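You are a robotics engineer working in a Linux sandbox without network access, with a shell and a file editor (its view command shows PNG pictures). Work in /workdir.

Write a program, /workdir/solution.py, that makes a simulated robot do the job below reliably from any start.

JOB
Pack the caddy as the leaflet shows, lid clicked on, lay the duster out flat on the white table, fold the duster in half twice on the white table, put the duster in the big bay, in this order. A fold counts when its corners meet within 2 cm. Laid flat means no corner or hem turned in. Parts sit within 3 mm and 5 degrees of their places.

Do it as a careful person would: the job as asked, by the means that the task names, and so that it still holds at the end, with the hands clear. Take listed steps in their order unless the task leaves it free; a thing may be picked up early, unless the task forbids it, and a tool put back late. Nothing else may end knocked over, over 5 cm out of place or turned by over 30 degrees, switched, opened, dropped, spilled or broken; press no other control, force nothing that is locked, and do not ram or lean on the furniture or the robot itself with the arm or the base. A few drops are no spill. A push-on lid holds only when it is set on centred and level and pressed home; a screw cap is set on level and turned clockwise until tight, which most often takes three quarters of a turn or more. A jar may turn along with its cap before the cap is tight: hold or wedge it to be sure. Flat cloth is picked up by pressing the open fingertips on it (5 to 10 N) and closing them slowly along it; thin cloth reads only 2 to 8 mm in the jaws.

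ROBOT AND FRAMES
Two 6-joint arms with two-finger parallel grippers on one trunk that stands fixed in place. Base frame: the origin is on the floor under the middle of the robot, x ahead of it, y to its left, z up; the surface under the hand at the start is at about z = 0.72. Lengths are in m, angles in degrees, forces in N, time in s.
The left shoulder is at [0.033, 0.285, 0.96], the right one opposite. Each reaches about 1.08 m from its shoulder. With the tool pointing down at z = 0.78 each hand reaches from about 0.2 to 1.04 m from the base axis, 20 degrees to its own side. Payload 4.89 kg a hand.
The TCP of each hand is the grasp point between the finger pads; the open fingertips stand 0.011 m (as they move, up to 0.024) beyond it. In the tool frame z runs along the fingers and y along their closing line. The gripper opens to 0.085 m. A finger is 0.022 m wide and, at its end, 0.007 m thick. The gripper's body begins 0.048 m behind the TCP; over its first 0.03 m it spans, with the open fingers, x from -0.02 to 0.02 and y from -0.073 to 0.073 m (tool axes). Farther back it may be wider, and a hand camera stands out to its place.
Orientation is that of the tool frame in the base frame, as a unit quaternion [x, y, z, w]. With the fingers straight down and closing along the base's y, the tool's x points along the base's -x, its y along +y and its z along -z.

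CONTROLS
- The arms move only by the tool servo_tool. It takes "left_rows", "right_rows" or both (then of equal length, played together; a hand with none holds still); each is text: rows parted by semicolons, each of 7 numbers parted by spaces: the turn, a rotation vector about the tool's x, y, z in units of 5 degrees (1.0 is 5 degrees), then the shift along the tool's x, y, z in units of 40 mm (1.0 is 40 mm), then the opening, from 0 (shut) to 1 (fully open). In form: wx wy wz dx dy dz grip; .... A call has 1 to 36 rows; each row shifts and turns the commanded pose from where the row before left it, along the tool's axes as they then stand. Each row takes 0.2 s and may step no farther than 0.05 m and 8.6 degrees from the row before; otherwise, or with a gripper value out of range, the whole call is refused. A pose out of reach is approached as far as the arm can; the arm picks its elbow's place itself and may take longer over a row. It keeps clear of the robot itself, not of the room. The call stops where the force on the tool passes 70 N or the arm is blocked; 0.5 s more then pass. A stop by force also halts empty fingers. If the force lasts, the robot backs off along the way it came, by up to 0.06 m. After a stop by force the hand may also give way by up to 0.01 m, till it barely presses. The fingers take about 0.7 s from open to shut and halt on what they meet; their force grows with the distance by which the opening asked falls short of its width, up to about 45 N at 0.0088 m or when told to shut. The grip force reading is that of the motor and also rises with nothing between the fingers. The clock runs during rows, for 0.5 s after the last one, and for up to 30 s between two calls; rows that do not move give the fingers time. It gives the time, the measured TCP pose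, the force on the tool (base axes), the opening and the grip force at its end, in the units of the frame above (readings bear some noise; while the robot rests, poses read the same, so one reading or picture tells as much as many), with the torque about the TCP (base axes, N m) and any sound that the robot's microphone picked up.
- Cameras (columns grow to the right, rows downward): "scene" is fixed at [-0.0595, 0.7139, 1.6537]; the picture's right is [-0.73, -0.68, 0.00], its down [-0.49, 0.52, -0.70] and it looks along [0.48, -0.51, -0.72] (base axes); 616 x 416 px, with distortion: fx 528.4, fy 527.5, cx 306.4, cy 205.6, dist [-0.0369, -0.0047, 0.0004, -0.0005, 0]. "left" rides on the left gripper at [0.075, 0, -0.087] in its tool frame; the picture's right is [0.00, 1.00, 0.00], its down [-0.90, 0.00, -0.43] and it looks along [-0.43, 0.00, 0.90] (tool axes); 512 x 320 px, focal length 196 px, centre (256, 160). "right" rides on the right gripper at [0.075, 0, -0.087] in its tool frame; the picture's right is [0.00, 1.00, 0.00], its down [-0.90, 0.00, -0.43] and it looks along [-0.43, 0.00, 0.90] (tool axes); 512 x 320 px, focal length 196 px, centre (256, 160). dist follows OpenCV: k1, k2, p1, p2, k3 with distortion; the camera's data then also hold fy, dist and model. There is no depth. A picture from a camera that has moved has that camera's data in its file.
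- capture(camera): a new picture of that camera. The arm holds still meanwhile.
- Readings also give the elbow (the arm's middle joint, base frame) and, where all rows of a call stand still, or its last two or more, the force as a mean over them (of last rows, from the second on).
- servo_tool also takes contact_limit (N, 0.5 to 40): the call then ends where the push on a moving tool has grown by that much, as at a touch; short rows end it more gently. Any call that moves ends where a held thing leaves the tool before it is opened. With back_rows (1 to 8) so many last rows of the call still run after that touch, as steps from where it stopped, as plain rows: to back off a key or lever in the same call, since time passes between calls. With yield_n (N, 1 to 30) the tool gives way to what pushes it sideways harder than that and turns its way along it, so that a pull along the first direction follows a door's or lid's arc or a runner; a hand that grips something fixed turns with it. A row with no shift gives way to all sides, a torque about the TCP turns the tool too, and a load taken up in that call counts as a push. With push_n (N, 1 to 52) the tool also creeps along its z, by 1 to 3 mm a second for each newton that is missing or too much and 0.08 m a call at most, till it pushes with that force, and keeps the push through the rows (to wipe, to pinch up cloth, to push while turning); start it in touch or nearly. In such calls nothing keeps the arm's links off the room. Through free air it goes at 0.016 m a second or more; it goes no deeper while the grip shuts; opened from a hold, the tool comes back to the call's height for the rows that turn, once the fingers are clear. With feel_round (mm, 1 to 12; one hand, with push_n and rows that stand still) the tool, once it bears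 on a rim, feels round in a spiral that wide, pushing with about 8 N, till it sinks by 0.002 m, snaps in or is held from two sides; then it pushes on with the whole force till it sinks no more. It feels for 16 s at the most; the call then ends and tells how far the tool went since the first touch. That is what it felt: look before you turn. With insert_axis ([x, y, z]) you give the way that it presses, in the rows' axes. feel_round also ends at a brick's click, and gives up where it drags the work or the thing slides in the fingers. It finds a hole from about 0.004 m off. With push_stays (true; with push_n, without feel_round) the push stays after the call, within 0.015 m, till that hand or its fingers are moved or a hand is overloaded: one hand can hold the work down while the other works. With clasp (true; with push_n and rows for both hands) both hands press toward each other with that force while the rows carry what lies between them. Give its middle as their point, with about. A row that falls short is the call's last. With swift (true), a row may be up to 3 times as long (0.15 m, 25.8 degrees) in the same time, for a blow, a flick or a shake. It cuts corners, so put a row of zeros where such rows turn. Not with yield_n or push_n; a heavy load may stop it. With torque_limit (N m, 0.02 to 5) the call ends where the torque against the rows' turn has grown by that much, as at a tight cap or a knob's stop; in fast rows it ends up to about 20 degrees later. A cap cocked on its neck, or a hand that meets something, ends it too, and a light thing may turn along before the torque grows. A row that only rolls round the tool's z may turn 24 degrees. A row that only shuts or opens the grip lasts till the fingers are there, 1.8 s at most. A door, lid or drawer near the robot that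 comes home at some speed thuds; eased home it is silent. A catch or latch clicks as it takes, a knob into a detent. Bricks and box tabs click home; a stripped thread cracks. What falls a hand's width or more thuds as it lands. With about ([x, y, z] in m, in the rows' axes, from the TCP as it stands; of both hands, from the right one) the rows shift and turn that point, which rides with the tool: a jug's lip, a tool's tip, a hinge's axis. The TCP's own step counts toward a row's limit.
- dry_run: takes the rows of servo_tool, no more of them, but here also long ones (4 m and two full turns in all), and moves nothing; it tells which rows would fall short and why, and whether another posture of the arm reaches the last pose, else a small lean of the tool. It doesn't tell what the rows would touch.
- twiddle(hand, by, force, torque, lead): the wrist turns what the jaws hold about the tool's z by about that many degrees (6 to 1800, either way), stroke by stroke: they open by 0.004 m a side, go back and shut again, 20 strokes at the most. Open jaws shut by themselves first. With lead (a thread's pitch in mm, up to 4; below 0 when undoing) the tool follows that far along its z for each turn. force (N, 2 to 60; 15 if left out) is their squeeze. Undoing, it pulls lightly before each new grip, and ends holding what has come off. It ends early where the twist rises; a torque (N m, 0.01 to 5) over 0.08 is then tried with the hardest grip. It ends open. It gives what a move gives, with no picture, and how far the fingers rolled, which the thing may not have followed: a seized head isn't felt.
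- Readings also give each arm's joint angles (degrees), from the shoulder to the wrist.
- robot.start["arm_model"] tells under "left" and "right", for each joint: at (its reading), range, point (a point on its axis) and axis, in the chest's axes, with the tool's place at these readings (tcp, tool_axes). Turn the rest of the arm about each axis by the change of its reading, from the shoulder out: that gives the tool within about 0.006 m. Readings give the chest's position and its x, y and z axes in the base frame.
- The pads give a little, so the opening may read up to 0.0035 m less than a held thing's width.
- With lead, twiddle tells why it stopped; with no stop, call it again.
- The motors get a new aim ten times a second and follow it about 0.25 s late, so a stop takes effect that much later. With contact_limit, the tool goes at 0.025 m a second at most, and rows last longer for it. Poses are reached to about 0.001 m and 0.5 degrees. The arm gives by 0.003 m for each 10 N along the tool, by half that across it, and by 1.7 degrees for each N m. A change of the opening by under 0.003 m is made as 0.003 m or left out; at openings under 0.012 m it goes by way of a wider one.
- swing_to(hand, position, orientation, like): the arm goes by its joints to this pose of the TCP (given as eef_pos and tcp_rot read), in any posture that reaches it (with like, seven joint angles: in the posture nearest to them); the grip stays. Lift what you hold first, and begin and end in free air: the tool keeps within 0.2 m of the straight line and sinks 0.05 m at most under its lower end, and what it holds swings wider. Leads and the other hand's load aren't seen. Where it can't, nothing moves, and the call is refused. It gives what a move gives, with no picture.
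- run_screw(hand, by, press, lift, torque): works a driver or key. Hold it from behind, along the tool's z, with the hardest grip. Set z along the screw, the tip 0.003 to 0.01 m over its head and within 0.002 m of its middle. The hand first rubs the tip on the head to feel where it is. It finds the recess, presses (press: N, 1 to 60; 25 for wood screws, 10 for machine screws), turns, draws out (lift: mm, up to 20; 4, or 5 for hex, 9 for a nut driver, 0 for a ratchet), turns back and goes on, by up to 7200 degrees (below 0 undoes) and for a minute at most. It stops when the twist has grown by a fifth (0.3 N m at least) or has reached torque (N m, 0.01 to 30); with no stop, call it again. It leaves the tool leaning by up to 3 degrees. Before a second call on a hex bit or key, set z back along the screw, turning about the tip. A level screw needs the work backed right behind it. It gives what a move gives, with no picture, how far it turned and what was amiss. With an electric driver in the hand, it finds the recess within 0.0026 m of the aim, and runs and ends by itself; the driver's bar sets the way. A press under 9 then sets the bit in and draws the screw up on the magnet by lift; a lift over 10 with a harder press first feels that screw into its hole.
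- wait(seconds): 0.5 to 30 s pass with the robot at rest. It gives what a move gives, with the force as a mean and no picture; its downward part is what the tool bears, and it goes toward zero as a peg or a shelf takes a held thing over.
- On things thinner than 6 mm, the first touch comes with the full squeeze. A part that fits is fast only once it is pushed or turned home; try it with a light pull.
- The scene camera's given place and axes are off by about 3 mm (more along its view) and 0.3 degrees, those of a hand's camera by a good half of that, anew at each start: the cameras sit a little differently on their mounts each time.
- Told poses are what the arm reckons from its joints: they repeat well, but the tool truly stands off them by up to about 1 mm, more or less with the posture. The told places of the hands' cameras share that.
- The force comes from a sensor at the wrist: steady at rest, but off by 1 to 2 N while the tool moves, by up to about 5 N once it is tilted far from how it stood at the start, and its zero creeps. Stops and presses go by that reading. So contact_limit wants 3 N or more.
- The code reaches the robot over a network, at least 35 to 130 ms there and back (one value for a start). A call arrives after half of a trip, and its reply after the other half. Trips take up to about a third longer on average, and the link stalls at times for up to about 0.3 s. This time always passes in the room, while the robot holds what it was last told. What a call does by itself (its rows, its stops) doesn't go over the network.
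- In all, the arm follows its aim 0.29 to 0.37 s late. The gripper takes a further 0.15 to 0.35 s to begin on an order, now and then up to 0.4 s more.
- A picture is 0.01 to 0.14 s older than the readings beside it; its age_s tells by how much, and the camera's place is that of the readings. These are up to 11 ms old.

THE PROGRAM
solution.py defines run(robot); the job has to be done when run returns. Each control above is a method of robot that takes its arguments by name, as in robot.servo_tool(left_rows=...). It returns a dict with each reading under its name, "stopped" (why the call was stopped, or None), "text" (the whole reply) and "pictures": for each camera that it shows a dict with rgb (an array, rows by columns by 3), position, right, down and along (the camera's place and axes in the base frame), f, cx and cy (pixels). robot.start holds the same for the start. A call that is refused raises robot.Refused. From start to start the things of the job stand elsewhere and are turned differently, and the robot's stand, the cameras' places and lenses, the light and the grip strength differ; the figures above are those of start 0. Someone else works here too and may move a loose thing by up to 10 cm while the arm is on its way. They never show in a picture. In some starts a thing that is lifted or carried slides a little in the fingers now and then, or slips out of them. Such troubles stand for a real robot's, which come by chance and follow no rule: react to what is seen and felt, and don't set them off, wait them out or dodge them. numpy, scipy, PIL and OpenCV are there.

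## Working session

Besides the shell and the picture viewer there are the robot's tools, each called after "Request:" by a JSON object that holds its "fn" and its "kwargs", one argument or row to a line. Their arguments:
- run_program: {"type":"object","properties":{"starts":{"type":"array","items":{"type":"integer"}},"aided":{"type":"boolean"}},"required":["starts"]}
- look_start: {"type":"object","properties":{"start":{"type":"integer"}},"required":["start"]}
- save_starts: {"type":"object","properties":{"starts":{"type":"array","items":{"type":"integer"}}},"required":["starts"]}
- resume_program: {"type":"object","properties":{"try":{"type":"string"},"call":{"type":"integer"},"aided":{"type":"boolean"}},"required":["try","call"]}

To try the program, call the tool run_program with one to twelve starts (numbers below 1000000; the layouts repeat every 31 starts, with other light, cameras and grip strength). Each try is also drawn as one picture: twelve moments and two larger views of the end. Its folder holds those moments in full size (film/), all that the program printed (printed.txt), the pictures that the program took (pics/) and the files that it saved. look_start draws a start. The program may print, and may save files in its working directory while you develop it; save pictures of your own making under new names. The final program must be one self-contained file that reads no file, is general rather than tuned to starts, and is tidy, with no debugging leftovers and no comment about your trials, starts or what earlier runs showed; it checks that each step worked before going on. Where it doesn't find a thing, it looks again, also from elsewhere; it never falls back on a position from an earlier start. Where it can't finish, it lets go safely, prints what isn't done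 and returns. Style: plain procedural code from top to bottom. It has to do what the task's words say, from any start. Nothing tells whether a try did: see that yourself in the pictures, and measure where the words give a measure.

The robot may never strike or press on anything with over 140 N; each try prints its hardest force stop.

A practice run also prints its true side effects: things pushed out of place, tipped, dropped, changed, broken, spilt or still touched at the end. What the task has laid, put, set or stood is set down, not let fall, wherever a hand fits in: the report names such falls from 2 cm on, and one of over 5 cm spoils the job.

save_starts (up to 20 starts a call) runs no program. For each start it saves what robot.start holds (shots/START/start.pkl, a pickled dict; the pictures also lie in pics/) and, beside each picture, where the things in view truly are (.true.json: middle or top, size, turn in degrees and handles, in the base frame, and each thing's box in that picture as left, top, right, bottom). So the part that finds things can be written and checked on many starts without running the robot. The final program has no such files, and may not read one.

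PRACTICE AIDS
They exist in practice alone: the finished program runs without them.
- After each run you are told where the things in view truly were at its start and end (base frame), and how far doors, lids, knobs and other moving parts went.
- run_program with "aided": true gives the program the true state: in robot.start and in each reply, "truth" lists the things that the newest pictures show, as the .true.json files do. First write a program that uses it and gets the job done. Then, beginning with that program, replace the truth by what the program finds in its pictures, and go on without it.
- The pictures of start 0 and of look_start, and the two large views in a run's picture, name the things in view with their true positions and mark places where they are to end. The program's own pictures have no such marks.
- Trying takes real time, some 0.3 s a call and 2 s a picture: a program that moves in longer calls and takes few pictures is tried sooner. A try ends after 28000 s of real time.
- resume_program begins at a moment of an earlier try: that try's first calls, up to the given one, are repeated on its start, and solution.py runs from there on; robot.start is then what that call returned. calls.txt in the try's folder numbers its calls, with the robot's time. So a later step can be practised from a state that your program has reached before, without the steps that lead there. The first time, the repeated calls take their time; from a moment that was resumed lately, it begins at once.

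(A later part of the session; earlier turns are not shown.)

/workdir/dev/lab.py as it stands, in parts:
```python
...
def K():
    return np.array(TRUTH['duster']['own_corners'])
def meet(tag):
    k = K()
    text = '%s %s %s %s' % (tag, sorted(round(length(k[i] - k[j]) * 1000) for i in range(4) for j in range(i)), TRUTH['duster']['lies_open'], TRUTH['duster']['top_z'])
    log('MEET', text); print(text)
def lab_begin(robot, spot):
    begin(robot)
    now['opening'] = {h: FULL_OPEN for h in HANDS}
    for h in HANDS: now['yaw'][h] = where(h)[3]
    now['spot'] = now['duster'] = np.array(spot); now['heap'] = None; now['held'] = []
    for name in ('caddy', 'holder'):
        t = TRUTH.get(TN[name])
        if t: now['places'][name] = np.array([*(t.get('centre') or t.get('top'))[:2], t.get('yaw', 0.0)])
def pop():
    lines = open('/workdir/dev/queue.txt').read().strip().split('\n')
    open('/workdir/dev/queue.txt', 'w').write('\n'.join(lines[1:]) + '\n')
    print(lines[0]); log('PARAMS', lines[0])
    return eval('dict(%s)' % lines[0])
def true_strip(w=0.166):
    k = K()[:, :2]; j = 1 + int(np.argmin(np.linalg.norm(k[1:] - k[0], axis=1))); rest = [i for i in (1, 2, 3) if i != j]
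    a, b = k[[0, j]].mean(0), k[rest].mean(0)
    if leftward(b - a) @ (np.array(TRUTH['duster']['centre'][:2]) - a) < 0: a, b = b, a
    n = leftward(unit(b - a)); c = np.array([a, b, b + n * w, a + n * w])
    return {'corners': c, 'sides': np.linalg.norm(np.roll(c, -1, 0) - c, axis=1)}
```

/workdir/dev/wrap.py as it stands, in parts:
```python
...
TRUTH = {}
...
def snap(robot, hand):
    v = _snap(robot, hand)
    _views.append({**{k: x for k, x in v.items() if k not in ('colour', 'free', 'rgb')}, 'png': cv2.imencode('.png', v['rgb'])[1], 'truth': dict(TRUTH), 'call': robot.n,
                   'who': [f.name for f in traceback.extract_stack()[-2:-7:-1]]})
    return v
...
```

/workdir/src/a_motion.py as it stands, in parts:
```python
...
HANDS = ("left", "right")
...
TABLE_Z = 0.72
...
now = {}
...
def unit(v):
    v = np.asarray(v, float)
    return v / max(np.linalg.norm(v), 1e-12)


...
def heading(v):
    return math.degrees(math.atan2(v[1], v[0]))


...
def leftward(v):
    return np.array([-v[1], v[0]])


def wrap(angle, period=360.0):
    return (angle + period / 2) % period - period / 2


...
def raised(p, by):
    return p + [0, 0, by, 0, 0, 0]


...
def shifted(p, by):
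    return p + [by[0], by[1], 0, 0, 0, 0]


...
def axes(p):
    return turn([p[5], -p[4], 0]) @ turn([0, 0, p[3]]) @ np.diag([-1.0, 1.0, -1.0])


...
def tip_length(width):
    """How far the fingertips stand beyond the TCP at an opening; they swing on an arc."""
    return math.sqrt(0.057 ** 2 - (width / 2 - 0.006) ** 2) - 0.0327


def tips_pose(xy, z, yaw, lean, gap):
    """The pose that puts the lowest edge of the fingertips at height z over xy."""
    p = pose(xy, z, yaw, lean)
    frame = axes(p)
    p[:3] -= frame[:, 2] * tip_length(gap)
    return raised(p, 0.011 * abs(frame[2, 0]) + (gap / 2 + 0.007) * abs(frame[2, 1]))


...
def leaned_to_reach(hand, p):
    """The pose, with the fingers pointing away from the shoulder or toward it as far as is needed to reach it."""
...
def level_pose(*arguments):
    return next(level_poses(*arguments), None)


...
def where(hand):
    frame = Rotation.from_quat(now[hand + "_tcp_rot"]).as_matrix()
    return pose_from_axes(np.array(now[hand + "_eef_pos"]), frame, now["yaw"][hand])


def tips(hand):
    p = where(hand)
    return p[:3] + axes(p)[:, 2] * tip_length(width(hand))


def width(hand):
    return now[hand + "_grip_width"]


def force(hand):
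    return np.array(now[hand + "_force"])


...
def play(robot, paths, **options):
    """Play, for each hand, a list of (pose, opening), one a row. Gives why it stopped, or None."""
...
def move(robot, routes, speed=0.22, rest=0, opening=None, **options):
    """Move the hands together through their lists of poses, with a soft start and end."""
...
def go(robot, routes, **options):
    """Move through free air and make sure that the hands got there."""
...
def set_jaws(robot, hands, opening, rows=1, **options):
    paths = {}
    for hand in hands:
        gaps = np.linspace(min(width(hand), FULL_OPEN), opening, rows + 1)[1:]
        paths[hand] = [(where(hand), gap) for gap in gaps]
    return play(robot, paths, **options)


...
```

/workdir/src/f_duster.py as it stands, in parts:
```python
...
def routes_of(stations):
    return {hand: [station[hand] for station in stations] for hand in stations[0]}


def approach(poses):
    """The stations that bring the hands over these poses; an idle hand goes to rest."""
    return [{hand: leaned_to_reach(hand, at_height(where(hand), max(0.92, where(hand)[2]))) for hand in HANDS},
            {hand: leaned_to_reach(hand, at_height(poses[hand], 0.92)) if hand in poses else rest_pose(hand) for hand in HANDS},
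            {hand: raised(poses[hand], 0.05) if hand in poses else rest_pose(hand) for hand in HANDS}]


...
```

```bash
cd /workdir; cat src/e_duster_look.py; cat dev/lab.py dev/x10.py dev/x4.py dev/wrap.py dev/build.py dev/vl.py dev/fl dev/env.py
```

```text
# ---------------------------------------------------------------- seeing the duster

DUSTER_SIDE = 0.33
CLOTH_Z = TABLE_Z + 0.002


def yellowness(colour):
    """About 0 on the table and 1 on the duster."""
    red, green, blue = np.moveaxis(colour, -1, 0)
    depth = (green - blue) / (green + blue + 0.05)
    hue = (red - green) / np.maximum(red - blue, 0.02)
    return np.clip(depth / 0.6, 0, 1) * np.clip((0.5 - hue) / 0.1, 0, 1)


def duster_outline(views, middle, half=0.36, z=CLOTH_Z, enough=0.4):
    """The duster's outline on the table as points 1 mm apart, anticlockwise; None if it does not show."""
    grid = make_grid(middle - half, middle + half, 0.001)
    least, seen = np.ones(grid["shape"], np.float32), np.zeros(grid["shape"], bool)
    for view in views:
        colour, shown = from_above(view, grid, z)
        least = np.where(shown, np.minimum(least, yellowness(colour)), least)
        seen |= shown
    mask = (cv2.GaussianBlur(least * seen, (0, 0), 1.0) > enough).astype(np.uint8)
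    contours = cv2.findContours(mask, cv2.RETR_EXTERNAL, cv2.CHAIN_APPROX_NONE)[0]
    if not contours or max(map(cv2.contourArea, contours)) < 5000:
        return None
    contour = max(contours, key=cv2.contourArea)
    points = ndimage.gaussian_filter1d(grid_places(grid, contour[:, 0, ::-1]), 1.5, axis=0, mode="wrap")
    points = points if signed_area(points) > 0 else points[::-1]
    closed = np.vstack([points, points[:1]])
    run = np.concatenate([[0], np.cumsum(np.linalg.norm(np.diff(closed, axis=0), axis=1))])
    return np.stack([np.interp(np.arange(0, run[-1], 0.001), run, c) for c in closed.T], 1)


def signed_area(points):
    following = np.roll(points, -1, axis=0)
    return 0.5 * float(np.sum(points[:, 0] * following[:, 1] - points[:, 1] * following[:, 0]))


def fit_line(points):
    """A line's middle, its direction from the first point to the last, and the worst misfit."""
    middle = points.mean(0)
    direction = np.linalg.svd(points - middle, full_matrices=False)[2][0]
    direction = direction * np.sign(direction @ (points[-1] - points[0]))
    return middle, direction, float(np.abs((points - middle) @ leftward(direction)).max())


def crossing(a, along_a, b, along_b):
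    return a + along_a * ((b - a) @ leftward(along_b)) / (along_a @ leftward(along_b))


def outline_corners(outline):
    """The outline's points that jut out, each with its angle, its bluntness and its two hems."""
    count = len(outline)
    before, after = np.roll(outline, 16, axis=0) - outline, np.roll(outline, -16, axis=0) - outline
    angles = np.degrees(np.arctan2(after[:, 0] * before[:, 1] - after[:, 1] * before[:, 0], (after * before).sum(1))) % 360
    corners = []
    for i in np.flatnonzero((angles == ndimage.minimum_filter1d(angles, 25, mode="wrap")) & (angles < 150)):
        sides = [outline[(i + way * np.arange(min(320, count // 2))) % count] for way in (1, -1)]
        lines = [fit_line(side[4:28]) for side in sides]
        angle = (heading(lines[1][1]) - heading(lines[0][1])) % 360
        if not 15 < angle < 160:
            continue
        tip = crossing(*lines[0][:2], *lines[1][:2])
        hems = [next((n for n in range(20, len(side), 5) if fit_line(side[4:n])[2] > 0.0025), len(side)) / 1000 for side in sides]
        corners.append({"index": i, "point": outline[i], "tip": tip, "angle": angle, "out": -unit(lines[0][1] + lines[1][1]),
                        "blunt": float(np.linalg.norm(outline - tip, axis=1).min()), "crooked": max(lines[0][2], lines[1][2]),
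                        "hems": hems, "ways": [lines[0][1], lines[1][1]]})
    return corners


def fit_sheet(outline):
    """The four-sided figure that the outline follows, and how far the cloth falls short of it."""
    box = cv2.boxPoints(cv2.minAreaRect(outline.astype(np.float32))).astype(float)
    corners = box if signed_area(box) > 0 else box[::-1]
    for band in (0.03, 0.012, 0.006):
        lines = []
        for a, b in zip(corners, np.roll(corners, -1, axis=0)):
            along, across = (outline - a) @ unit(b - a) / length(b - a), (outline - a) @ leftward(unit(b - a))
            near = (along > 0.1) & (along < 0.9) & (np.abs(across) < band)
            lines.append(fit_line(outline[near][np.argsort(along[near])])[:2] if near.sum() > 30 else (a, unit(b - a)))
        fitted = np.array([crossing(*lines[i - 1], *lines[i]) for i in range(4)])
        if np.abs(fitted - corners).max() < 0.04:
            corners = fitted
    following = np.roll(corners, -1, axis=0)
    hems = [a + np.linspace(0.15, 0.85, 30)[:, None] * (b - a) for a, b in zip(corners, following)]
    return {"corners": corners, "middle": corners.mean(0), "sides": np.linalg.norm(following - corners, axis=1),
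            "area": signed_area(outline), "outline": outline,
            "tips": np.array([outline[np.argmax(outline @ out)] + 0.003 * out for out in map(unit, corners - corners.mean(0))]),
            "corner gaps": np.array([np.linalg.norm(outline - c, axis=1).min() for c in corners]),
            "hem gaps": np.array([np.linalg.norm(outline[:, None] - hem, axis=2).min(0).max() for hem in hems])}
import os
PINCH_ROWS = 10; PINCH_PUSH = 8; PINCH_GAP = 0.044; SLACK = 0.008; FOLD_TIP = 25.0; SKEW = 45; BAY_BITE = 0.03; BAY_TIP = 10.0; ROUNDS = 11
CORNER_INSET = 0.023; SQUARE_MORE = 0.0025; SPREAD_PUSH = 6; STROKE = 0.06; FOLD_INSET = 0.016; FOLD_PUSH = 8
def K():
    return np.array(TRUTH['duster']['own_corners'])
def meet(tag):
    k = K()
    text = '%s %s %s %s' % (tag, sorted(round(length(k[i] - k[j]) * 1000) for i in range(4) for j in range(i)), TRUTH['duster']['lies_open'], TRUTH['duster']['top_z'])
    log('MEET', text); print(text)
def lab_begin(robot, spot):
    begin(robot)
    now['opening'] = {h: FULL_OPEN for h in HANDS}
    for h in HANDS: now['yaw'][h] = where(h)[3]
    now['spot'] = now['duster'] = np.array(spot); now['heap'] = None; now['held'] = []
    for name in ('caddy', 'holder'):
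        t = TRUTH.get(TN[name])
        if t: now['places'][name] = np.array([*(t.get('centre') or t.get('top'))[:2], t.get('yaw', 0.0)])
def pop():
    lines = open('/workdir/dev/queue.txt').read().strip().split('\n')
    open('/workdir/dev/queue.txt', 'w').write('\n'.join(lines[1:]) + '\n')
    print(lines[0]); log('PARAMS', lines[0])
    return eval('dict(%s)' % lines[0])
def true_strip(w=0.166):
    k = K()[:, :2]; j = 1 + int(np.argmin(np.linalg.norm(k[1:] - k[0], axis=1))); rest = [i for i in (1, 2, 3) if i != j]
    a, b = k[[0, j]].mean(0), k[rest].mean(0)
    if leftward(b - a) @ (np.array(TRUTH['duster']['centre'][:2]) - a) < 0: a, b = b, a
    n = leftward(unit(b - a)); c = np.array([a, b, b + n * w, a + n * w])
    return {'corners': c, 'sides': np.linalg.norm(np.roll(c, -1, 0) - c, axis=1)}
def run(robot):
    global PINCH_PUSH
    V = pop()
    lab_begin(robot, [0.6713, -0.1453] if TRUTH['white table']['top'][0] > 0.7 else [0.4709, -0.1977])
    PINCH_PUSH = V.get('push', 8); bite = V.get('bite', 0.03); inset = V.get('inset', 0.015); apart = V.get('apart', 10); tip = V.get('tip', 25); tilt = V.get('tilt', 4)
    c = true_strip(0.163)['corners']
    ends = [((c[0], c[3]), (c[1], c[2])), ((c[1], c[2]), (c[0], c[3]))]
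    ends.sort(key=lambda e: -e[0][0][0] * V.get('far', 1))
    (held, goal) = ends[0]; way = unit(goal[0] - held[0])
    order = np.argsort([-p[1] for p in held]); held = {h: held[i] for h, i in zip(HANDS, order)}; goal = {h: goal[i] for h, i in zip(HANDS, order)}
    O = HANDS[list(order).index(0)]
    side = {h: unit(held[h] - held[o]) for h, o in zip(HANDS, HANDS[::-1])}
    gap = bite + 0.012; grips = {}; starts = {}; stations = []
    for h in HANDS:
        yaw = heading(-side[h]); at = held[h] - side[h] * inset + way * bite
        grips[h] = {'at': at, 'out': -way, 'gap': gap, 'scoop': True}
        starts[h] = tips_pose(at, TABLE_Z + 0.008, yaw, -side[h] * apart * V.get('lean0', 0) + way * tilt, gap)
    def poses(share, z, tipped):
        return {h: leaned_to_reach(h, tips_pose(grips[h]['at'] + (goal[h] - side[h] * (inset + 0.002) - way * (bite + V.get('short', 0.0)) - grips[h]['at']) * share, z, starts[h][3], -side[h] * apart - way * tipped, 0.0)) for h in HANDS}
    now['opening'] = {h: gap for h in HANDS}
    k0 = K()
    def tell(tag):
        k = K(); d = k[:, :2] - goal[O]
        print(tag, 'along', np.round(d @ way * 1000).astype(int).tolist(), 'across', np.round(d @ side[O] * 1000).astype(int).tolist(), 'z', np.round(k[:, 2] * 1000 - 720).astype(int).tolist(), 'w %.1f %.1f' % (width(O) * 1000, width('left' if O == 'right' else 'right') * 1000))
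    tell('start')
    away = {h: tips_pose(grips[h]['at'], TABLE_Z + 0.05, starts[h][3], -side[h] * 2 * apart, gap) for h in HANDS}
    go(robot, routes_of(approach({h: raised(away[h], -0.04) for h in HANDS})))
    for h in HANDS:
        pinch(robot, h, starts[h], grips[h]); snap(robot, h)
        go(robot, {h: tips_pose(grips[h]['at'], TABLE_Z + 0.008, starts[h][3], -side[h] * apart * (2 if h == 'left' else 1), 0.0)})
    tell('pinched')
    top = V.get('top', 0.11)
    arc = [poses((1 - math.cos(a)) / 2, TABLE_Z + 0.012 + top * math.sin(a), tip * a / math.pi) for a in np.linspace(0, math.pi, 9)[1:]]
    go(robot, routes_of(arc[:4]), speed=0.1); snap(robot, O); tell('top')
    go(robot, routes_of(arc[4:]), speed=0.1, rest=1); snap(robot, O); tell('landed')
    set_jaws(robot, HANDS, V.get('open', 0.02)); snap(robot, O); tell('opened')
    move(robot, {h: [raised(shifted(where(h), way * ahead), up) for ahead, up in V.get('off', ((0.016, 0.012), (0.025, 0.07)))] for h in HANDS}, speed=0.08, rest=2)
    snap(robot, O); tell('off'); meet('fold2')
def meet(tag):
    K = np.array(TRUTH['duster']['own_corners'])
    log('MEET', tag, sorted(round(length(K[i] - K[j]) * 1000) for i in range(4) for j in range(i)), TRUTH['duster']['lies_open'], TRUTH['duster']['top_z'])
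def run(robot):
    global PINCH_ROWS, PINCH_PUSH, PINCH_GAP, SPREAD_PUSH, STROKE, CORNER_INSET, SKEW, SLACK, ROUNDS, FOLD_TIP, FOLD_PUSH, BAY_BITE, BAY_TIP, FOLD_INSET, SQUARE_MORE
    begin(robot)
    seed = int(robot.start['pictures']['scene']['rgb'].astype(int).sum()); rng = np.random.default_rng(seed)
    PINCH_ROWS = 10; PINCH_PUSH = int(rng.choice([8, 14])); PINCH_GAP = 0.044; SLACK = 0.008; FOLD_TIP = 25.0; SKEW = 45; BAY_BITE = 0.03; BAY_TIP = 10.0; ROUNDS = 11
    CORNER_INSET = float(rng.choice([0.023, 0.036, 0.048])); SQUARE_MORE = 0.0025
    SPREAD_PUSH = int(rng.choice([6, 14])); STROKE = 0.06
    FOLD_INSET = 0.016; FOLD_PUSH = 12; gap1 = float(rng.choice([0.03, 0.054])); gap2 = 0.032
    log('PARAMS', 'in', CORNER_INSET, 'pinch', PINCH_PUSH, 'spread', SPREAD_PUSH, 'gap1', gap1)
    pack_caddy(robot)
    find_work_spot(robot)
    lay_out_flat(robot); sheet = measure_sheet(robot); meet('flat')
    sheet = fold_in_half(robot, sheet, (225, 45, 240, 60, 180, 0), gap1, 0.001); meet('fold1')
    sheet = fold_in_half(robot, sheet, (180, 150, 210, 0), gap2, 0.001); meet('fold2')
    put_in_bay(robot, sheet); meet('bay')


# ---- development only
import pickle, traceback, time as _time
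_log = open('log.txt', 'w')
_views = []
TRUTH = {}
TN = {'tin': 'little wax tin', 'lid': 'red wax lid', 'cork': 'cork block', 'brush': 'wax brush', 'stick': 'dark filler stick', 'caddy': 'polishing caddy', 'holder': 'brush holder'}
def log(*a):
    print(*[np.round(x, 4).tolist() if isinstance(x, np.ndarray) else (round(x, 4) if isinstance(x, float) else x) for x in a], file=_log, flush=True)
def print_(*a):
    log('PRINT', *a); print(*a)
def log_lay(lay):
    _views[-1]['lay'] = lay
    log('LAY', len(_views) - 1, np.array(lay['note'], float), 'cost', lay['cost'], 'way', lay['way'], 'spin', lay['spin'], *lay['poses'].values())
def true_skew(sheet):
    if 'duster' not in TRUTH: return 0.0
    K = np.array(TRUTH['duster']['own_corners'])[:, :2]
    K = K[[np.argmin(np.linalg.norm(K - c, axis=1)) for c in sheet['corners']]]
    return np.array([length(K[0] - K[2]), length(K[1] - K[3])])
class Logged:
    def __init__(self, robot):
        self.robot = robot; self.start = robot.start; self.Refused = robot.Refused; self.n = 0
        for t in robot.start.get('truth', []): TRUTH[t['name']] = t
    def __getattr__(self, name):
        def call(**kw):
            r = getattr(self.robot, name)(**kw)
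            self.n += 1
            for t in r.get('truth', []): TRUTH[t['name']] = t
            who = '<'.join(f.name for f in traceback.extract_stack()[-2:-7:-1] if f.name not in ('play', 'move', 'go', 'run', '<module>', '_run', 'snap'))
            if name == 'dry_run':
                log('#%d' % self.n, 'dry', r['text'].replace('\n', ' | ')[:260])
            elif name == 'capture':
                d = [t for t in r.get('truth', []) if t['name'] == 'duster']
                log('#%d' % self.n, 'capture', len(_views), kw['camera'], who, *([d[0]['own_corners'], d[0]['lies_open'], d[0]['top_z']] if d else []))
            else:
                s = ''
                for h in HANDS:
                    if h + '_rows' in kw or (name != 'servo_tool' and h + '_eef_pos' in r):
                        if h + '_eef_pos' not in r: continue
                        p = pose_from_axes(np.array(r[h + '_eef_pos']), Rotation.from_quat(r[h + '_tcp_rot']).as_matrix(), 0)
                        s += ' %s%d[%.4f %.4f %.4f|%.1f %.1f %.1f] F%s w%.4f' % (h[0].upper(), kw.get(h + '_rows', '').count(';') + 1, *p, r[h + '_force'], r[h + '_grip_width'])
                        if 'press' in who or 'pinch' in who or 'smooth' in who: s += ' T%s' % r[h + '_torque']
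                if 'duster' in TRUTH and not any(f.name == 'pack_caddy' for f in traceback.extract_stack()) and 'overhead' not in who: s += '\n   K ' + str(np.round(np.array(TRUTH['duster']['own_corners']) * 1000).astype(int).tolist())
                extra = [l for l in r['text'].split('\n') if not l.startswith(('clock', 'left_', 'right_', 'chest', 'left joints', 'right joints'))]
                log('#%d' % self.n, r.get('clock'), who, {k: v for k, v in kw.items() if not k.endswith('_rows')} or '', s, *extra)
            return r
        return call
_snap = snap
def snap(robot, hand):
    v = _snap(robot, hand)
    _views.append({**{k: x for k, x in v.items() if k not in ('colour', 'free', 'rgb')}, 'png': cv2.imencode('.png', v['rgb'])[1], 'truth': dict(TRUTH), 'call': robot.n,
                   'who': [f.name for f in traceback.extract_stack()[-2:-7:-1]]})
    return v
_run = run
def run(robot):
    try:
        _run(Logged(robot))
    except Exception:
        log(traceback.format_exc()); print(traceback.format_exc().splitlines()[-1][:200])
    finally:
        pickle.dump(_views, open('views.pkl', 'wb'))
import sys,glob
parts=[a for a in sys.argv[1:] if a!='final']
src=sorted(glob.glob('/workdir/src/*.py'))
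s=''.join(open(f).read() for f in src)
if 'final' in sys.argv:
    s=''.join(l for l in s.splitlines(True) if not l.rstrip().endswith('# dev'))
else:
    s+=''.join('\n\n'+open(f).read() for f in parts)+open('/workdir/dev/wrap.py').read()
open('/workdir/solution.py','w').write(s)
compile(s,'solution.py','exec')
from env import *
# vl.py run... : raw close-ups of lab runs
ims=[]
for r in sys.argv[1:]:
    d=runs(int(r))[0]
    for i,v in enumerate(views(d)):
        im=np.ascontiguousarray(v['rgb'][40:300,76:436,::-1]); cv2.putText(im,'%s %d %s'%(r,i,v['hand']),(2,14),0,0.5,(0,0,255),1); ims.append(im)
mont(ims,'/workdir/view/a.png',4,1.1)
#!/usr/bin/env python3
# fl run... : corners through a lab run, in the frame of the two hands (across the fold line, along it, z)
import sys,re,glob,numpy as np
for r in sys.argv[1:]:
    L=open(glob.glob('/workdir/runs/%03d_*/log.txt'%int(r))[0]).read().split('\n'); P={}; last=None; print(r,L[0])
    for k,l in enumerate(L):
        if not l.startswith('#'): continue
        for h,v,w in re.findall(r' ([LR])\d+\[([^|]*)\|[^\]]*\] F\[[^\]]*\] w(\S+)',l): P[h]=np.array([float(x) for x in v.split()])*1000; P[h+'w']=float(w)*1000
        m=re.search(r'\[\[0\..*?\]\]',l) if 'capture' in l else re.search(r'\[\[.*?\]\]',L[k+1]) if L[k+1].startswith('   K') else None
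        if not m or 'L' not in P or 'R' not in P: continue
        K=np.array(eval(m.group()),float); K=K*1000 if K.max()<5 else K
        m=(P['L']+P['R'])/2; a=(P['L']-P['R'])[:2]; a/=np.linalg.norm(a); b=np.array([a[1],-a[0]])
        out=' '.join('(%4d %4d %3d)'%((q[:2]-m[:2])@b,(q[:2]-m[:2])@a,q[2]-720) for q in K)
        if out!=last: print('  %-12s w%4.1f %4.1f z%3d'%(l.split()[2].split('<')[0][:12],P['Lw'],P['Rw'],m[2]-744),out)
        last=out
import glob,pickle,sys,json,os
sys.path.insert(0,'/workdir/dev')
from mont import mont
def log(*a): pass
for f in sorted(glob.glob('/workdir/src/*.py')): exec(compile(open(f).read(),f,'exec'))
now['shoulder']={h:np.array([0.06,0.42*SIDE[h],0.96]) for h in HANDS}
def views(run):
    V=pickle.load(open(run+'/views.pkl','rb'))
    for v in V:
        v['rgb']=cv2.imdecode(v['png'],1); v['free']=gripper_free(v); v['colour']=balanced(v)
    return V
def runs(n): return sorted(glob.glob('/workdir/runs/%03d_*'%n),key=lambda d:(len(d),d))
def show(colour):
    return np.ascontiguousarray(np.clip(colour[::-1,::-1,::-1]*200,0,255).astype(np.uint8))
def px(grid,p):
    c=(np.asarray(p)[:2]-grid['low'])/grid['cell']
    return (int(round(grid['shape'][1]-1-c[1])),int(round(grid['shape'][0]-1-c[0])))
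STROKE=0.08;  LANDING=((-0.006,0.02),(0.0,0.005)); FOLD_INSET=0.016; BAY_BITE=0.03; BAY_TIP=20.; SLACK=0.01; now["places"]={}; now["feet"]={}; PINCH_GAP=0.044; CORNER_INSET=0.008; SKEW=45; FOLD_TIP=25.; FOLD_PUSH=10; now["held"]=[]
SQUARE_MORE=0.0015
```

```bash
cd /workdir; ls runs | tail -20; cat runs/031_start155/printed.txt | tail -20; tail -40 runs/031_start155/log.txt | cut -c1-330
```

```text
020_start182
020_start183
020_start184
020_start185
020_start186
020_start187
020_start188
020_start189
020_start190
021_start173
022_start155
023_start155
024_start173
025_start173
026_start173
027_start155
028_start173
029_start155
030_start173
031_start155
far=1, tip=40
start along [0, -328, -334, 0] across [1, -1, 1, -1] z [1, 2, 1, 1] w 84.8 85.3
pinched along [-4, -302, -327, -4] across [0, -9, -4, -1] z [1, 24, 1, 1] w 2.0 1.5
top along [-4, -162, -195, -4] across [0, -10, -105, -1] z [1, 138, 13, 1] w 2.0 1.5
landed along [-3, -22, -131, -3] across [-1, -12, -90, -1] z [2, 29, 11, 1] w 2.0 1.5
opened along [-3, -15, -131, -2] across [-1, 3, -90, -1] z [2, 31, 12, 1] w 20.0 20.5
off along [-3, 9, -131, -3] across [-1, 10, -90, -1] z [2, 3, 12, 1] w 20.0 20.5
fold2 [1, 16, 16, 156, 156, 172] 0.28 0.756
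PARAMS far=1, tip=40
#1 614.1    L23[0.6247 -0.2493 0.8037|-134.9 -14.1 -14.2] F[1.1, -0.7, -0.6] w0.0420 R23[0.5239 -0.3537 0.8052|45.9 13.7 14.4] F[-0.1, 0.4, 0.6] w0.0420
   K [[419, -32, 721], [652, -263, 722], [658, -266, 721], [418, -33, 721]] stops so far: 2, the hardest at 70 N
#2 615.6 pinch   L4[0.6390 -0.2696 0.7524|-134.2 -3.2 2.8] F[0.1, 0.0, 0.1] w0.0420 T[0.01, 0.02, 0.01]
   K [[419, -32, 721], [652, -263, 722], [658, -266, 721], [418, -33, 721]] stops so far: 2, the hardest at 70 N
#3 619.2 pinch {'push_n': 8}  L14[0.6246 -0.2558 0.7462|-134.6 -2.3 2.8] F[2.3, -1.4, 5.9] w0.0032 T[0.05, 0.13, 0.0]
   K [[421, -34, 721], [627, -254, 736], [633, -251, 720], [420, -34, 721]] stops so far: 2, the hardest at 70 N
#4 620.9 pinch   L2[0.6243 -0.2549 0.7475|-134.6 -2.4 2.8] F[0.9, -0.5, 0.1] w0.0020 T[0.09, 0.15, 0.03]
   K [[421, -34, 721], [626, -253, 737], [650, -260, 721], [420, -34, 721]] stops so far: 2, the hardest at 70 N
PINCH left 0.042 8 0.002
#5 capture 0 left  [[0.421, -0.034, 0.721], [0.626, -0.253, 0.737], [0.65, -0.26, 0.721], [0.42, -0.034, 0.721]] 0.49 0.743
#6 622.6    L4[0.6285 -0.2483 0.7553|-134.1 -14.2 -14.4] F[0.8, -0.8, 0.0] w0.0020
   K [[421, -35, 721], [628, -249, 744], [648, -264, 721], [420, -35, 721]] stops so far: 2, the hardest at 70 N
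#7 624.1 pinch   R4[0.5459 -0.3650 0.7519|45.2 -2.8 2.8] F[0.3, 0.5, -0.1] w0.0420 T[-0.08, 0.03, 0.0]
   K [[421, -35, 721], [628, -249, 744], [648, -264, 721], [420, -35, 721]] stops so far: 2, the hardest at 70 N
#8 627.6 pinch {'push_n': 8}  R14[0.5312 -0.3504 0.7446|45.5 -2.3 2.8] F[1.9, -1.5, 6.5] w0.0015 T[0.07, 0.0, -0.04]
   K [[421, -35, 721], [628, -249, 744], [648, -264, 721], [420, -36, 721]] stops so far: 2, the hardest at 70 N
#9 628.7 pinch   R2[0.5305 -0.3495 0.7474|45.4 -2.9 2.9] F[0.4, -0.2, -0.8] w0.0015 T[0.05, 0.03, 0.01]
   K [[421, -35, 721], [628, -250, 744], [648, -264, 721], [420, -36, 721]] stops so far: 2, the hardest at 70 N
PINCH right 0.042 8 0.0015
#10 capture 1 right  [[0.421, -0.035, 0.721], [0.628, -0.25, 0.744], [0.648, -0.264, 0.721], [0.42, -0.036, 0.721]] 0.47 0.757
#11 630.0    R2[0.5271 -0.3530 0.7537|45.7 7.2 6.9] F[0.0, 0.3, -0.4] w0.0015
   K [[421, -35, 721], [628, -250, 744], [649, -264, 721], [420, -36, 721]] stops so far: 2, the hardest at 70 N
#12 633.1    L12[0.5232 -0.1501 0.8686|-134.8 7.0 -21.3] F[1.0, -1.0, 0.7] w0.0020 R12[0.4251 -0.2511 0.8684|45.8 21.2 -6.6] F[0.4, 1.1, 0.3] w0.0015
   K [[421, -35, 721], [527, -153, 858], [485, -244, 733], [420, -36, 721]] stops so far: 2, the hardest at 70 N
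#13 capture 2 left  [[0.421, -0.035, 0.721], [0.527, -0.153, 0.858], [0.484, -0.244, 0.733], [0.42, -0.036, 0.721]] 0.31 0.876
#14 636.3    L12[0.4197 -0.0521 0.7566|-134.4 21.4 -35.1] F[1.0, -1.8, 1.4] w0.0020 R12[0.3241 -0.1492 0.7560|45.4 35.8 -20.8] F[-0.1, 0.7, 1.5] w0.0015
   K [[420, -35, 722], [426, -56, 749], [449, -188, 731], [420, -35, 721]] stops so far: 2, the hardest at 70 N
#15 capture 3 left  [[0.42, -0.035, 0.722], [0.426, -0.056, 0.749], [0.449, -0.188, 0.731], [0.42, -0.035, 0.721]] 0.25 0.767
#16 637.7 set_jaws   L1[0.4197 -0.0521 0.7566|-134.4 21.4 -35.1] F[1.1, -1.8, 1.1] w0.0200 R1[0.3241 -0.1492 0.7561|45.4 35.8 -20.8] F[0.0, 0.9, 1.2] w0.0205
   K [[420, -35, 722], [431, -41, 751], [449, -188, 732], [419, -35, 721]] stops so far: 2, the hardest at 70 N
#17 capture 4 left  [[0.42, -0.035, 0.722], [0.431, -0.041, 0.751], [0.449, -0.188, 0.732], [0.419, -0.035, 0.721]] 0.27 0.764
#18 640.2    L8[0.4016 -0.0349 0.8266|-134.4 21.4 -35.1] F[1.3, -2.1, 0.6] w0.0200 R8[0.3072 -0.1312 0.8262|45.4 35.8 -20.8] F[0.2, 1.0, 0.6] w0.0205
   K [[420, -35, 722], [419, -19, 723], [449, -188, 732], [420, -35, 721]] stops so far: 2, the hardest at 70 N
#19 capture 5 left  [[0.42, -0.035, 0.722], [0.419, -0.019, 0.723], [0.449, -0.188, 0.732], [0.42, -0.035, 0.721]] 0.28 0.756
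MEET fold2 [1, 16, 16, 156, 156, 172] 0.28 0.756
```

```bash
cd /workdir
cat > dev/x11.py <<'E'
def plough(robot, hand, at, out, yaw, gap, step, push, lean=(0.0, 0.0), rate=0.004, quiet=False):
    def station(g):
        tilt = math.degrees(math.asin(step / (max(g, 0.012) + 0.007)))
        return tips_pose(at + out * g / 2, TABLE_Z + 0.008, yaw, np.array(lean) - out * tilt, g)
    go(robot, {hand: [raised(station(gap), 0.03), station(gap)]}, opening=gap, speed=0.15, rest=1)
    t0 = np.array(now[hand + '_torque']); f0 = force(hand)
    play(robot, {hand: [(station(gap), gap)] * 6}, push_n=push, push_stays=True)
    t = np.array(now[hand + '_torque']) - t0; f = force(hand) - f0
    frame = axes(where(hand))
    if not quiet: print('  F', np.round(f, 1), 'cop(out) mm %.0f' % (-(t[:2] @ leftward(out)) / max(f[2], 1) * 1000), 'tilt %.2f' % math.degrees(math.asin(-frame[:2, 2] @ out)), 'tipz %.1f' % (tips(hand)[2] * 1000 - 720))
    count = round(gap / rate); base = where(hand) - station(gap)
    rows = [(station(gap * np.clip(1 - (k - 1) / count, 0, 1)) + base, gap * np.clip(1 - k / count, 0, 1)) for k in range(1, count + 2)]
    play(robot, {hand: rows}, push_n=push)
    w = width(hand)
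    move(robot, {hand: raised(where(hand), 0.006)}, opening=0.0, rest=1)
    return w
def run(robot):
    V = pop()
    lab_begin(robot, [0.6713, -0.1453] if TRUTH['white table']['top'][0] > 0.7 else [0.4709, -0.1977])
    c = true_strip(0.163)['corners']
    ends = sorted([(c[0], c[1], c[3]), (c[1], c[0], c[2])], key=lambda e: -e[0][1])
    for h, (corner, other, spine), P in zip(HANDS, ends, (V['a'], V['b'])):
        bite, step, push, skew = P[:4]
        way, side = unit(other - corner), unit(corner - spine)
        out = unit(-way * math.cos(math.radians(skew)) + side * math.sin(math.radians(skew)))
        k = K(); idx = np.argsort(np.linalg.norm(k[:, :2] - corner, axis=1))[:2]; idx = idx[np.argsort(k[idx, 2])]
        edge = corner - side * 0.013 * (skew < 20)
        gap = bite + 0.01 + max(0, max((k[idx, :2] - edge) @ out))
        at = edge - out * bite
        yaws = [y for y in wrap(heading(out) - 90, 180) + np.array([-180, 0, 180]) if level_pose(h, at, TABLE_Z + 0.007, y, gap) is not None]
        yaw = min(yaws, key=abs); p = level_pose(h, at, TABLE_Z + 0.007, yaw, gap)
        def tell(tag):
            k = K()[idx]; d = k[:, :2] - corner
            print(' ', tag, 'out', np.round(d @ out * 1000).astype(int).tolist(), 'side', np.round(d @ leftward(out) * 1000).astype(int).tolist(), 'z', np.round(k[:, 2] * 1000 - 720).astype(int).tolist(), 'w %.1f' % (width(h) * 1000))
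        print(h, P, 'lean', p[4:].round()); tell('start')
        now['opening'][h] = gap
        go(robot, routes_of(approach({h: p})))
        w = plough(robot, h, at, out, yaw, gap, step, push, p[4:]); tell('shut %.1f' % (w * 1000)); snap(robot, h)
        go(robot, {h: raised(shifted(where(h), -out * 0.01), 0.035)}, rest=1); tell('lifted'); snap(robot, h)
        go(robot, {h: raised(shifted(where(h), out * 0.01), -0.035)})
        set_jaws(robot, [h], 0.03); go(robot, {h: raised(where(h), 0.07)}, rest=1); tell('let go'); snap(robot, h)
E
cat > dev/queue.txt <<'E'
a=(0.045,0.0018,8,0), b=(0.045,0.0018,8,45)
a=(0.045,0.0018,8,45), b=(0.045,0.0018,8,0)
E
python3 dev/build.py dev/lab.py dev/x11.py
```

```text
(no output)
```

Request:
{"fn": "resume_program", "kwargs": {
  "try": "runs/018_start155",
  "call": 287,
  "aided": true
}}

```text
start 155: the program ran to its end; ended at 646 s after 24 calls; force stops 0; side effects: none; picture: runs/032_start155/film.png
truly, at the start (base frame, m): little wax tin middle [0.292, 0.03, 0.736], turned 120.0 degrees; cork block middle [0.388, 0.03, 0.735], turned -6.0 degrees; dark filler stick middle [0.547, 0.043, 0.755], turned -90.0 degrees; wax brush middle [0.497, 0.043, 0.767], turned -90.0 degrees; red wax lid middle [0.557, -0.063, 0.725], turned 7.0 degrees; duster middle [0.465, -0.226, 0.744], its own corners [[0.505, -0.272, 0.721], [0.454, -0.365, 0.721], [0.537, -0.259, 0.735], [0.399, -0.083, 0.721]], 21% lying open; white table top [0.517, -0.06, 0.72], turned -90.0 degrees; big bay top [0.444, 0.21, 0.725], turned -90.0 degrees; caddy leaflet middle [0.718, 0.28, 0.853], turned -92.0 degrees; brush holder middle [0.522, 0.043, 0.73], turned -90.0 degrees; polishing caddy middle [0.408,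 0.21, 0.734], turned -90.0 degrees
truly, at the end (base frame, m): little wax tin middle [0.297, 0.28, 0.742], turned 98.0 degrees; cork block middle [0.296, 0.217, 0.741], turned -90.0 degrees; dark filler stick middle [0.296, 0.167, 0.756], turned 179.0 degrees; wax brush middle [0.296, 0.126, 0.768], turned -116.0 degrees; red wax lid middle [0.297, 0.28, 0.758], turned -14.0 degrees; duster middle [0.487, -0.199, 0.723], its own corners [[0.437, -0.039, 0.721], [0.627, -0.258, 0.727], [0.637, -0.266, 0.721], [0.434, -0.045, 0.721]], 49% lying open; big bay top [0.446, 0.209, 0.725], turned -90.0 degrees; brush holder middle [0.522, 0.043, 0.73], turned -90.0 degrees; caddy leaflet middle [0.718, 0.28, 0.853], turned -92.0 degrees; polishing caddy middle [0.41, 0.209, 0.734], turned -90.0 degrees
a=(0.045,0.0018,8,0), b=(0.045,0.0018,8,45)
left (0.045, 0.0018, 8, 0) lean [0. 0.]
  start out [0, 0] side [-1, 1] z [1, 1] w 84.8
  F [-0.5  0.2  7.9] cop(out) mm 3 tilt 1.68 tipz 1.1
  shut 3.5 out [-44, -45] side [0, 3] z [8, 3] w 3.2
  lifted out [-54, -54] side [0, 3] z [43, 39] w 3.2
  let go out [-18, -21] side [-8, -1] z [1, 1] w 30.5
right (0.045, 0.0018, 8, 45) lean [0. 0.]
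  start out [1, -5] side [6, 10] z [1, 2] w 85.3
  F [ 0.4 -1.5  9.5] cop(out) mm -13 tilt 1.46 tipz 0.3
  shut 2.7 out [-44, -44] side [8, 13] z [3, 11] w 2.7
  lifted out [-54, -54] side [7, 12] z [38, 46] w 2.7
  let go out [-18, -28] side [-1, 7] z [1, 7] w 29.5
```

Request:
{"fn": "resume_program", "kwargs": {
  "try": "runs/019_start173",
  "call": 238,
  "aided": true
}}

```text
start 173: the program ran to its end; ended at 547 s after 24 calls; force stops 0; side effects: none; picture: runs/033_start173/film.png
truly, at the start (base frame, m): little wax tin middle [0.769, -0.009, 0.736], turned 12.0 degrees; cork block middle [0.633, 0.043, 0.735], turned -10.0 degrees; dark filler stick middle [0.778, 0.097, 0.755], turned -105.0 degrees; wax brush middle [0.73, 0.109, 0.767], turned -105.0 degrees; red wax lid middle [0.54, 0.081, 0.725], turned 111.0 degrees; duster middle [0.73, -0.173, 0.743], its own corners [[0.766, -0.186, 0.721], [0.723, -0.273, 0.721], [0.75, -0.15, 0.776], [0.714, -0.075, 0.721]], 20% lying open; white table top [0.767, -0.01, 0.72], turned -90.0 degrees; big bay top [0.694, 0.26, 0.725], turned -90.0 degrees; polishing caddy middle [0.658, 0.26, 0.734], turned -90.0 degrees; brush holder middle [0.754, 0.103, 0.73], turned -105.0 degrees; caddy leaflet middle [0.927, 0.359, 0.853], turned -90.0 degrees
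truly, at the end (base frame, m): little wax tin middle [0.543, 0.329, 0.742], turned -29.0 degrees; cork block middle [0.542, 0.266, 0.741], turned -90.0 degrees; dark filler stick middle [0.542, 0.217, 0.756], turned 180.0 degrees; wax brush middle [0.543, 0.176, 0.768], turned -125.0 degrees; red wax lid middle [0.543, 0.329, 0.758], turned 90.0 degrees; duster middle [0.689, -0.15, 0.723], its own corners [[0.62, 0.007, 0.723], [0.629, 0.004, 0.721], [0.854, -0.199, 0.727], [0.854, -0.211, 0.721]], 49% lying open; white table top [0.767, -0.01, 0.72], turned -90.0 degrees; big bay top [0.694, 0.259, 0.725], turned -90.0 degrees; brush holder middle [0.754, 0.103, 0.73], turned -105.0 degrees; polishing caddy middle [0.658, 0.259, 0.734], turned -90.0 degrees
a=(0.045,0.0018,8,45), b=(0.045,0.0018,8,0)
left (0.045, 0.0018, 8, 45) lean [0. 0.]
  start out [0, 0] side [5, -5] z [1, 1] w 85.1
  F [-1.9  0.6  9.1] cop(out) mm 29 tilt 1.49 tipz 0.2
  shut 2.4 out [-44, -45] side [3, -4] z [3, 5] w 2.4
  lifted out [-55, -55] side [3, -4] z [39, 41] w 2.4
  let go out [-11, -16] side [6, -3] z [3, 1] w 30.4
right (0.045, 0.0018, 8, 0) lean [0. 0.]
  start out [-5, -4] side [0, 3] z [1, 2] w 85.1
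  F [-2.  -1.3  8.7] cop(out) mm -16 tilt 1.69 tipz 0.2
  shut 2.4 out [-30, -45] side [-6, 9] z [1, 4] w 2.4
  lifted out [-39, -55] side [-6, 9] z [28, 39] w 2.4
  let go out [0, -9] side [1, 10] z [1, 7] w 30.4
```

```bash
cd /workdir/dev; python3 vl.py 32 33
```

```text
(no output)
```

View /workdir/view/a.png

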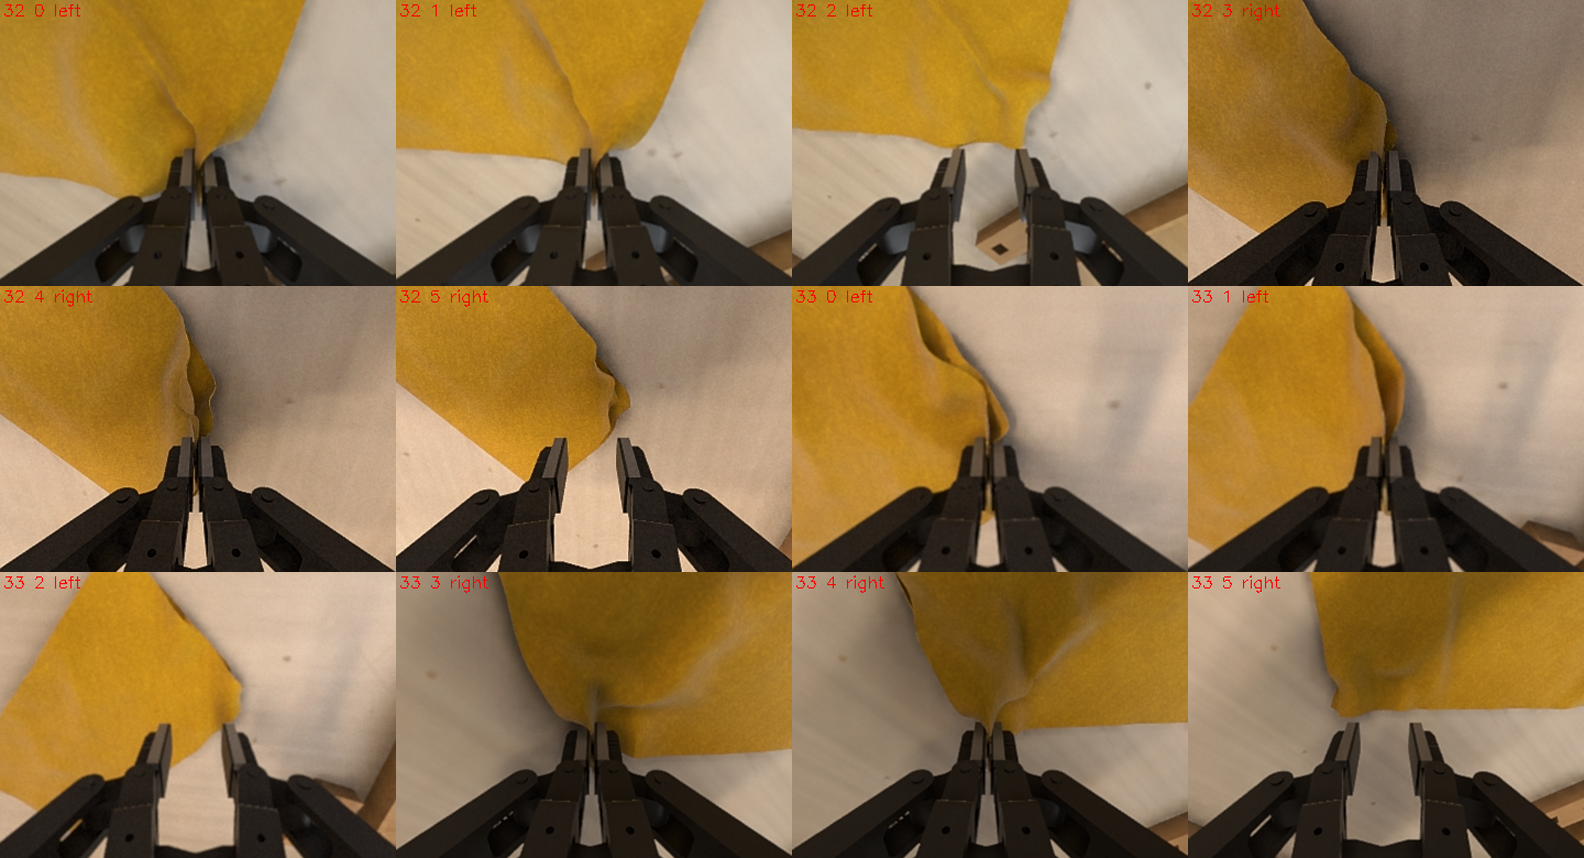

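```bash
cd /workdir
python3 - <<'E'
s=open('/workdir/dev/x11.py').read()
open('/workdir/dev/plough.py','w').write(s[:s.index('def run(robot)')])
E
cat > dev/x12.py <<'E'
def run(robot):
    V = pop()
    lab_begin(robot, [0.6713, -0.1453] if TRUTH['white table']['top'][0] > 0.7 else [0.4709, -0.1977])
    bite = V.get('bite', 0.045); inset = V.get('inset', 0.013); apart = V.get('apart', 10); tip = V.get('tip', 0)
    c = true_strip(0.163)['corners']
    ends = [((c[0], c[3]), (c[1], c[2])), ((c[1], c[2]), (c[0], c[3]))]
    ends.sort(key=lambda e: -e[0][0][0] * V.get('far', 1))
    (held, goal) = ends[0]; way = unit(goal[0] - held[0])
    order = np.argsort([-(p @ [-0.3, 1]) for p in held]); held = {h: held[i] for h, i in zip(HANDS, order)}; goal = {h: goal[i] for h, i in zip(HANDS, order)}
    O = HANDS[list(order).index(0)]; S = 'left' if O == 'right' else 'right'
    side = {h: unit(held[h] - held[o]) for h, o in zip(HANDS, HANDS[::-1])}
    gap = bite + 0.013; at = {h: held[h] - side[h] * inset + way * bite for h in HANDS}; yaw = {h: heading(-side[h]) for h in HANDS}
    def poses(share, z, tipped):
        return {h: leaned_to_reach(h, tips_pose(at[h] + (goal[h] - side[h] * (inset + 0.002) - way * (bite + V.get('short', 0.0)) - at[h]) * share, z, yaw[h], -side[h] * apart - way * tipped, 0.0)) for h in HANDS}
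    now['opening'] = {h: gap for h in HANDS}
    def tell(tag):
        k = K(); d = k[:, :2] - goal[O]
        print(tag, 'along', np.round(d @ way * 1000).astype(int).tolist(), 'across', np.round(d @ side[O] * 1000).astype(int).tolist(), 'z', np.round(k[:, 2] * 1000 - 720).astype(int).tolist(), 'w %.1f %.1f' % (width(O) * 1000, width(S) * 1000))
    tell('start')
    away = {h: tips_pose(at[h], TABLE_Z + 0.05, yaw[h], -side[h] * 2 * apart, gap) for h in HANDS}
    go(robot, routes_of(approach({h: raised(away[h], -0.04) for h in HANDS})))
    for h in (O, S):
        plough(robot, h, at[h], -way, yaw[h], gap, 0.0018, 8, quiet=True)
        go(robot, {h: tips_pose(at[h], TABLE_Z + 0.008, yaw[h], -side[h] * apart * (2 if h == O else 1), 0.0)})
    tell('pinched')
    top = V.get('top', 0.10); low = V.get('low', 0.010)
    arc = [poses((1 - math.cos(a)) / 2, TABLE_Z + low + top * math.sin(a), tip * a / math.pi) for a in np.linspace(0, math.pi, 9)[1:]]
    go(robot, routes_of(arc), speed=0.1, rest=1); snap(robot, O); tell('landed')
    g = V.get('open', 0.05)
    if V.get('pin'):
        paths = {}
        for h in HANDS:
            p = where(h); fwd = axes(p)[:, 1] * np.sign(axes(p)[:2, 1] @ way)
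            paths[h] = [(p + np.append(fwd * np.clip((k - 1) / 6, 0, 1) * g / 2 + axes(p)[:, 2] * (tip_length(0) - tip_length(np.clip((k - 1) / 6, 0, 1) * g)), [0, 0, 0]), g * min(1, k / 6)) for k in range(1, 9)]
        play(robot, paths)
    else:
        set_jaws(robot, HANDS, g)
    snap(robot, O); tell('opened')
    for i, (ahead, up) in enumerate(V.get('off', ((0.0, 0.06),))):
        move(robot, {h: raised(shifted(where(h), way * ahead), up) for h in HANDS}, speed=0.06, rest=1); tell('off%d' % i)
    snap(robot, O); meet('fold2')
E
cat > dev/queue.txt <<'E'
far=1, tip=-8, pin=1, open=0.05
far=1, tip=40, open=0.02, off=((0.016,0.012),(0.025,0.06))
E
python3 dev/build.py dev/lab.py dev/plough.py dev/x12.py
```

```text
(no output)
```

Request:
{"fn": "resume_program", "kwargs": {
  "try": "runs/018_start155",
  "call": 287,
  "aided": true
}}

```text
start 155: the program ran to its end; ended at 646 s after 17 calls; force stops 0; side effects: none; picture: runs/034_start155/film.png
truly, at the start (base frame, m): little wax tin middle [0.292, 0.03, 0.736], turned 120.0 degrees; cork block middle [0.388, 0.03, 0.735], turned -6.0 degrees; dark filler stick middle [0.547, 0.043, 0.755], turned -90.0 degrees; wax brush middle [0.497, 0.043, 0.767], turned -90.0 degrees; red wax lid middle [0.557, -0.063, 0.725], turned 7.0 degrees; duster middle [0.465, -0.226, 0.744], its own corners [[0.505, -0.272, 0.721], [0.454, -0.365, 0.721], [0.537, -0.259, 0.735], [0.399, -0.083, 0.721]], 21% lying open; white table top [0.517, -0.06, 0.72], turned -90.0 degrees; big bay top [0.444, 0.21, 0.725], turned -90.0 degrees; caddy leaflet middle [0.718, 0.28, 0.853], turned -92.0 degrees; brush holder middle [0.522, 0.043, 0.73], turned -90.0 degrees; polishing caddy middle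 [0.408, 0.21, 0.734], turned -90.0 degrees
truly, at the end (base frame, m): little wax tin middle [0.297, 0.28, 0.742], turned 98.0 degrees; cork block middle [0.296, 0.217, 0.741], turned -90.0 degrees; dark filler stick middle [0.296, 0.167, 0.756], turned 179.0 degrees; wax brush middle [0.296, 0.126, 0.768], turned -116.0 degrees; red wax lid middle [0.297, 0.28, 0.758], turned -14.0 degrees; duster middle [0.413, -0.136, 0.724], its own corners [[0.418, -0.04, 0.721], [0.401, -0.022, 0.735], [0.408, -0.023, 0.728], [0.417, -0.04, 0.721]], 28% lying open; white table top [0.517, -0.06, 0.72], turned -90.0 degrees; big bay top [0.446, 0.209, 0.725], turned -90.0 degrees; brush holder middle [0.522, 0.043, 0.73], turned -90.0 degrees; polishing caddy middle [0.41, 0.209, 0.734], turned -90.0 degrees; caddy leaflet middle [0.718, 0.28, 0.853], turned -92.0 degrees
far=1, tip=-8, pin=1, open=0.05
start along [0, -328, -334, 0] across [1, -1, 1, -1] z [1, 2, 1, 1] w 84.8 85.3
pinched along [-5, -288, -288, -4] across [-7, -1, 0, -8] z [1, 13, 7, 1] w 4.5 1.5
landed along [-5, -47, -47, -4] across [-7, -4, -1, -8] z [2, 16, 10, 1] w 4.5 1.5
opened along [-5, -10, -16, -4] across [-7, -11, -7, -8] z [1, 39, 34, 1] w 50.0 49.5
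off0 along [-5, 20, 14, -4] across [-6, -5, -1, -6] z [1, 15, 8, 1] w 50.0 49.5
fold2 [1, 10, 20, 21, 28, 28] 0.28 0.741
```

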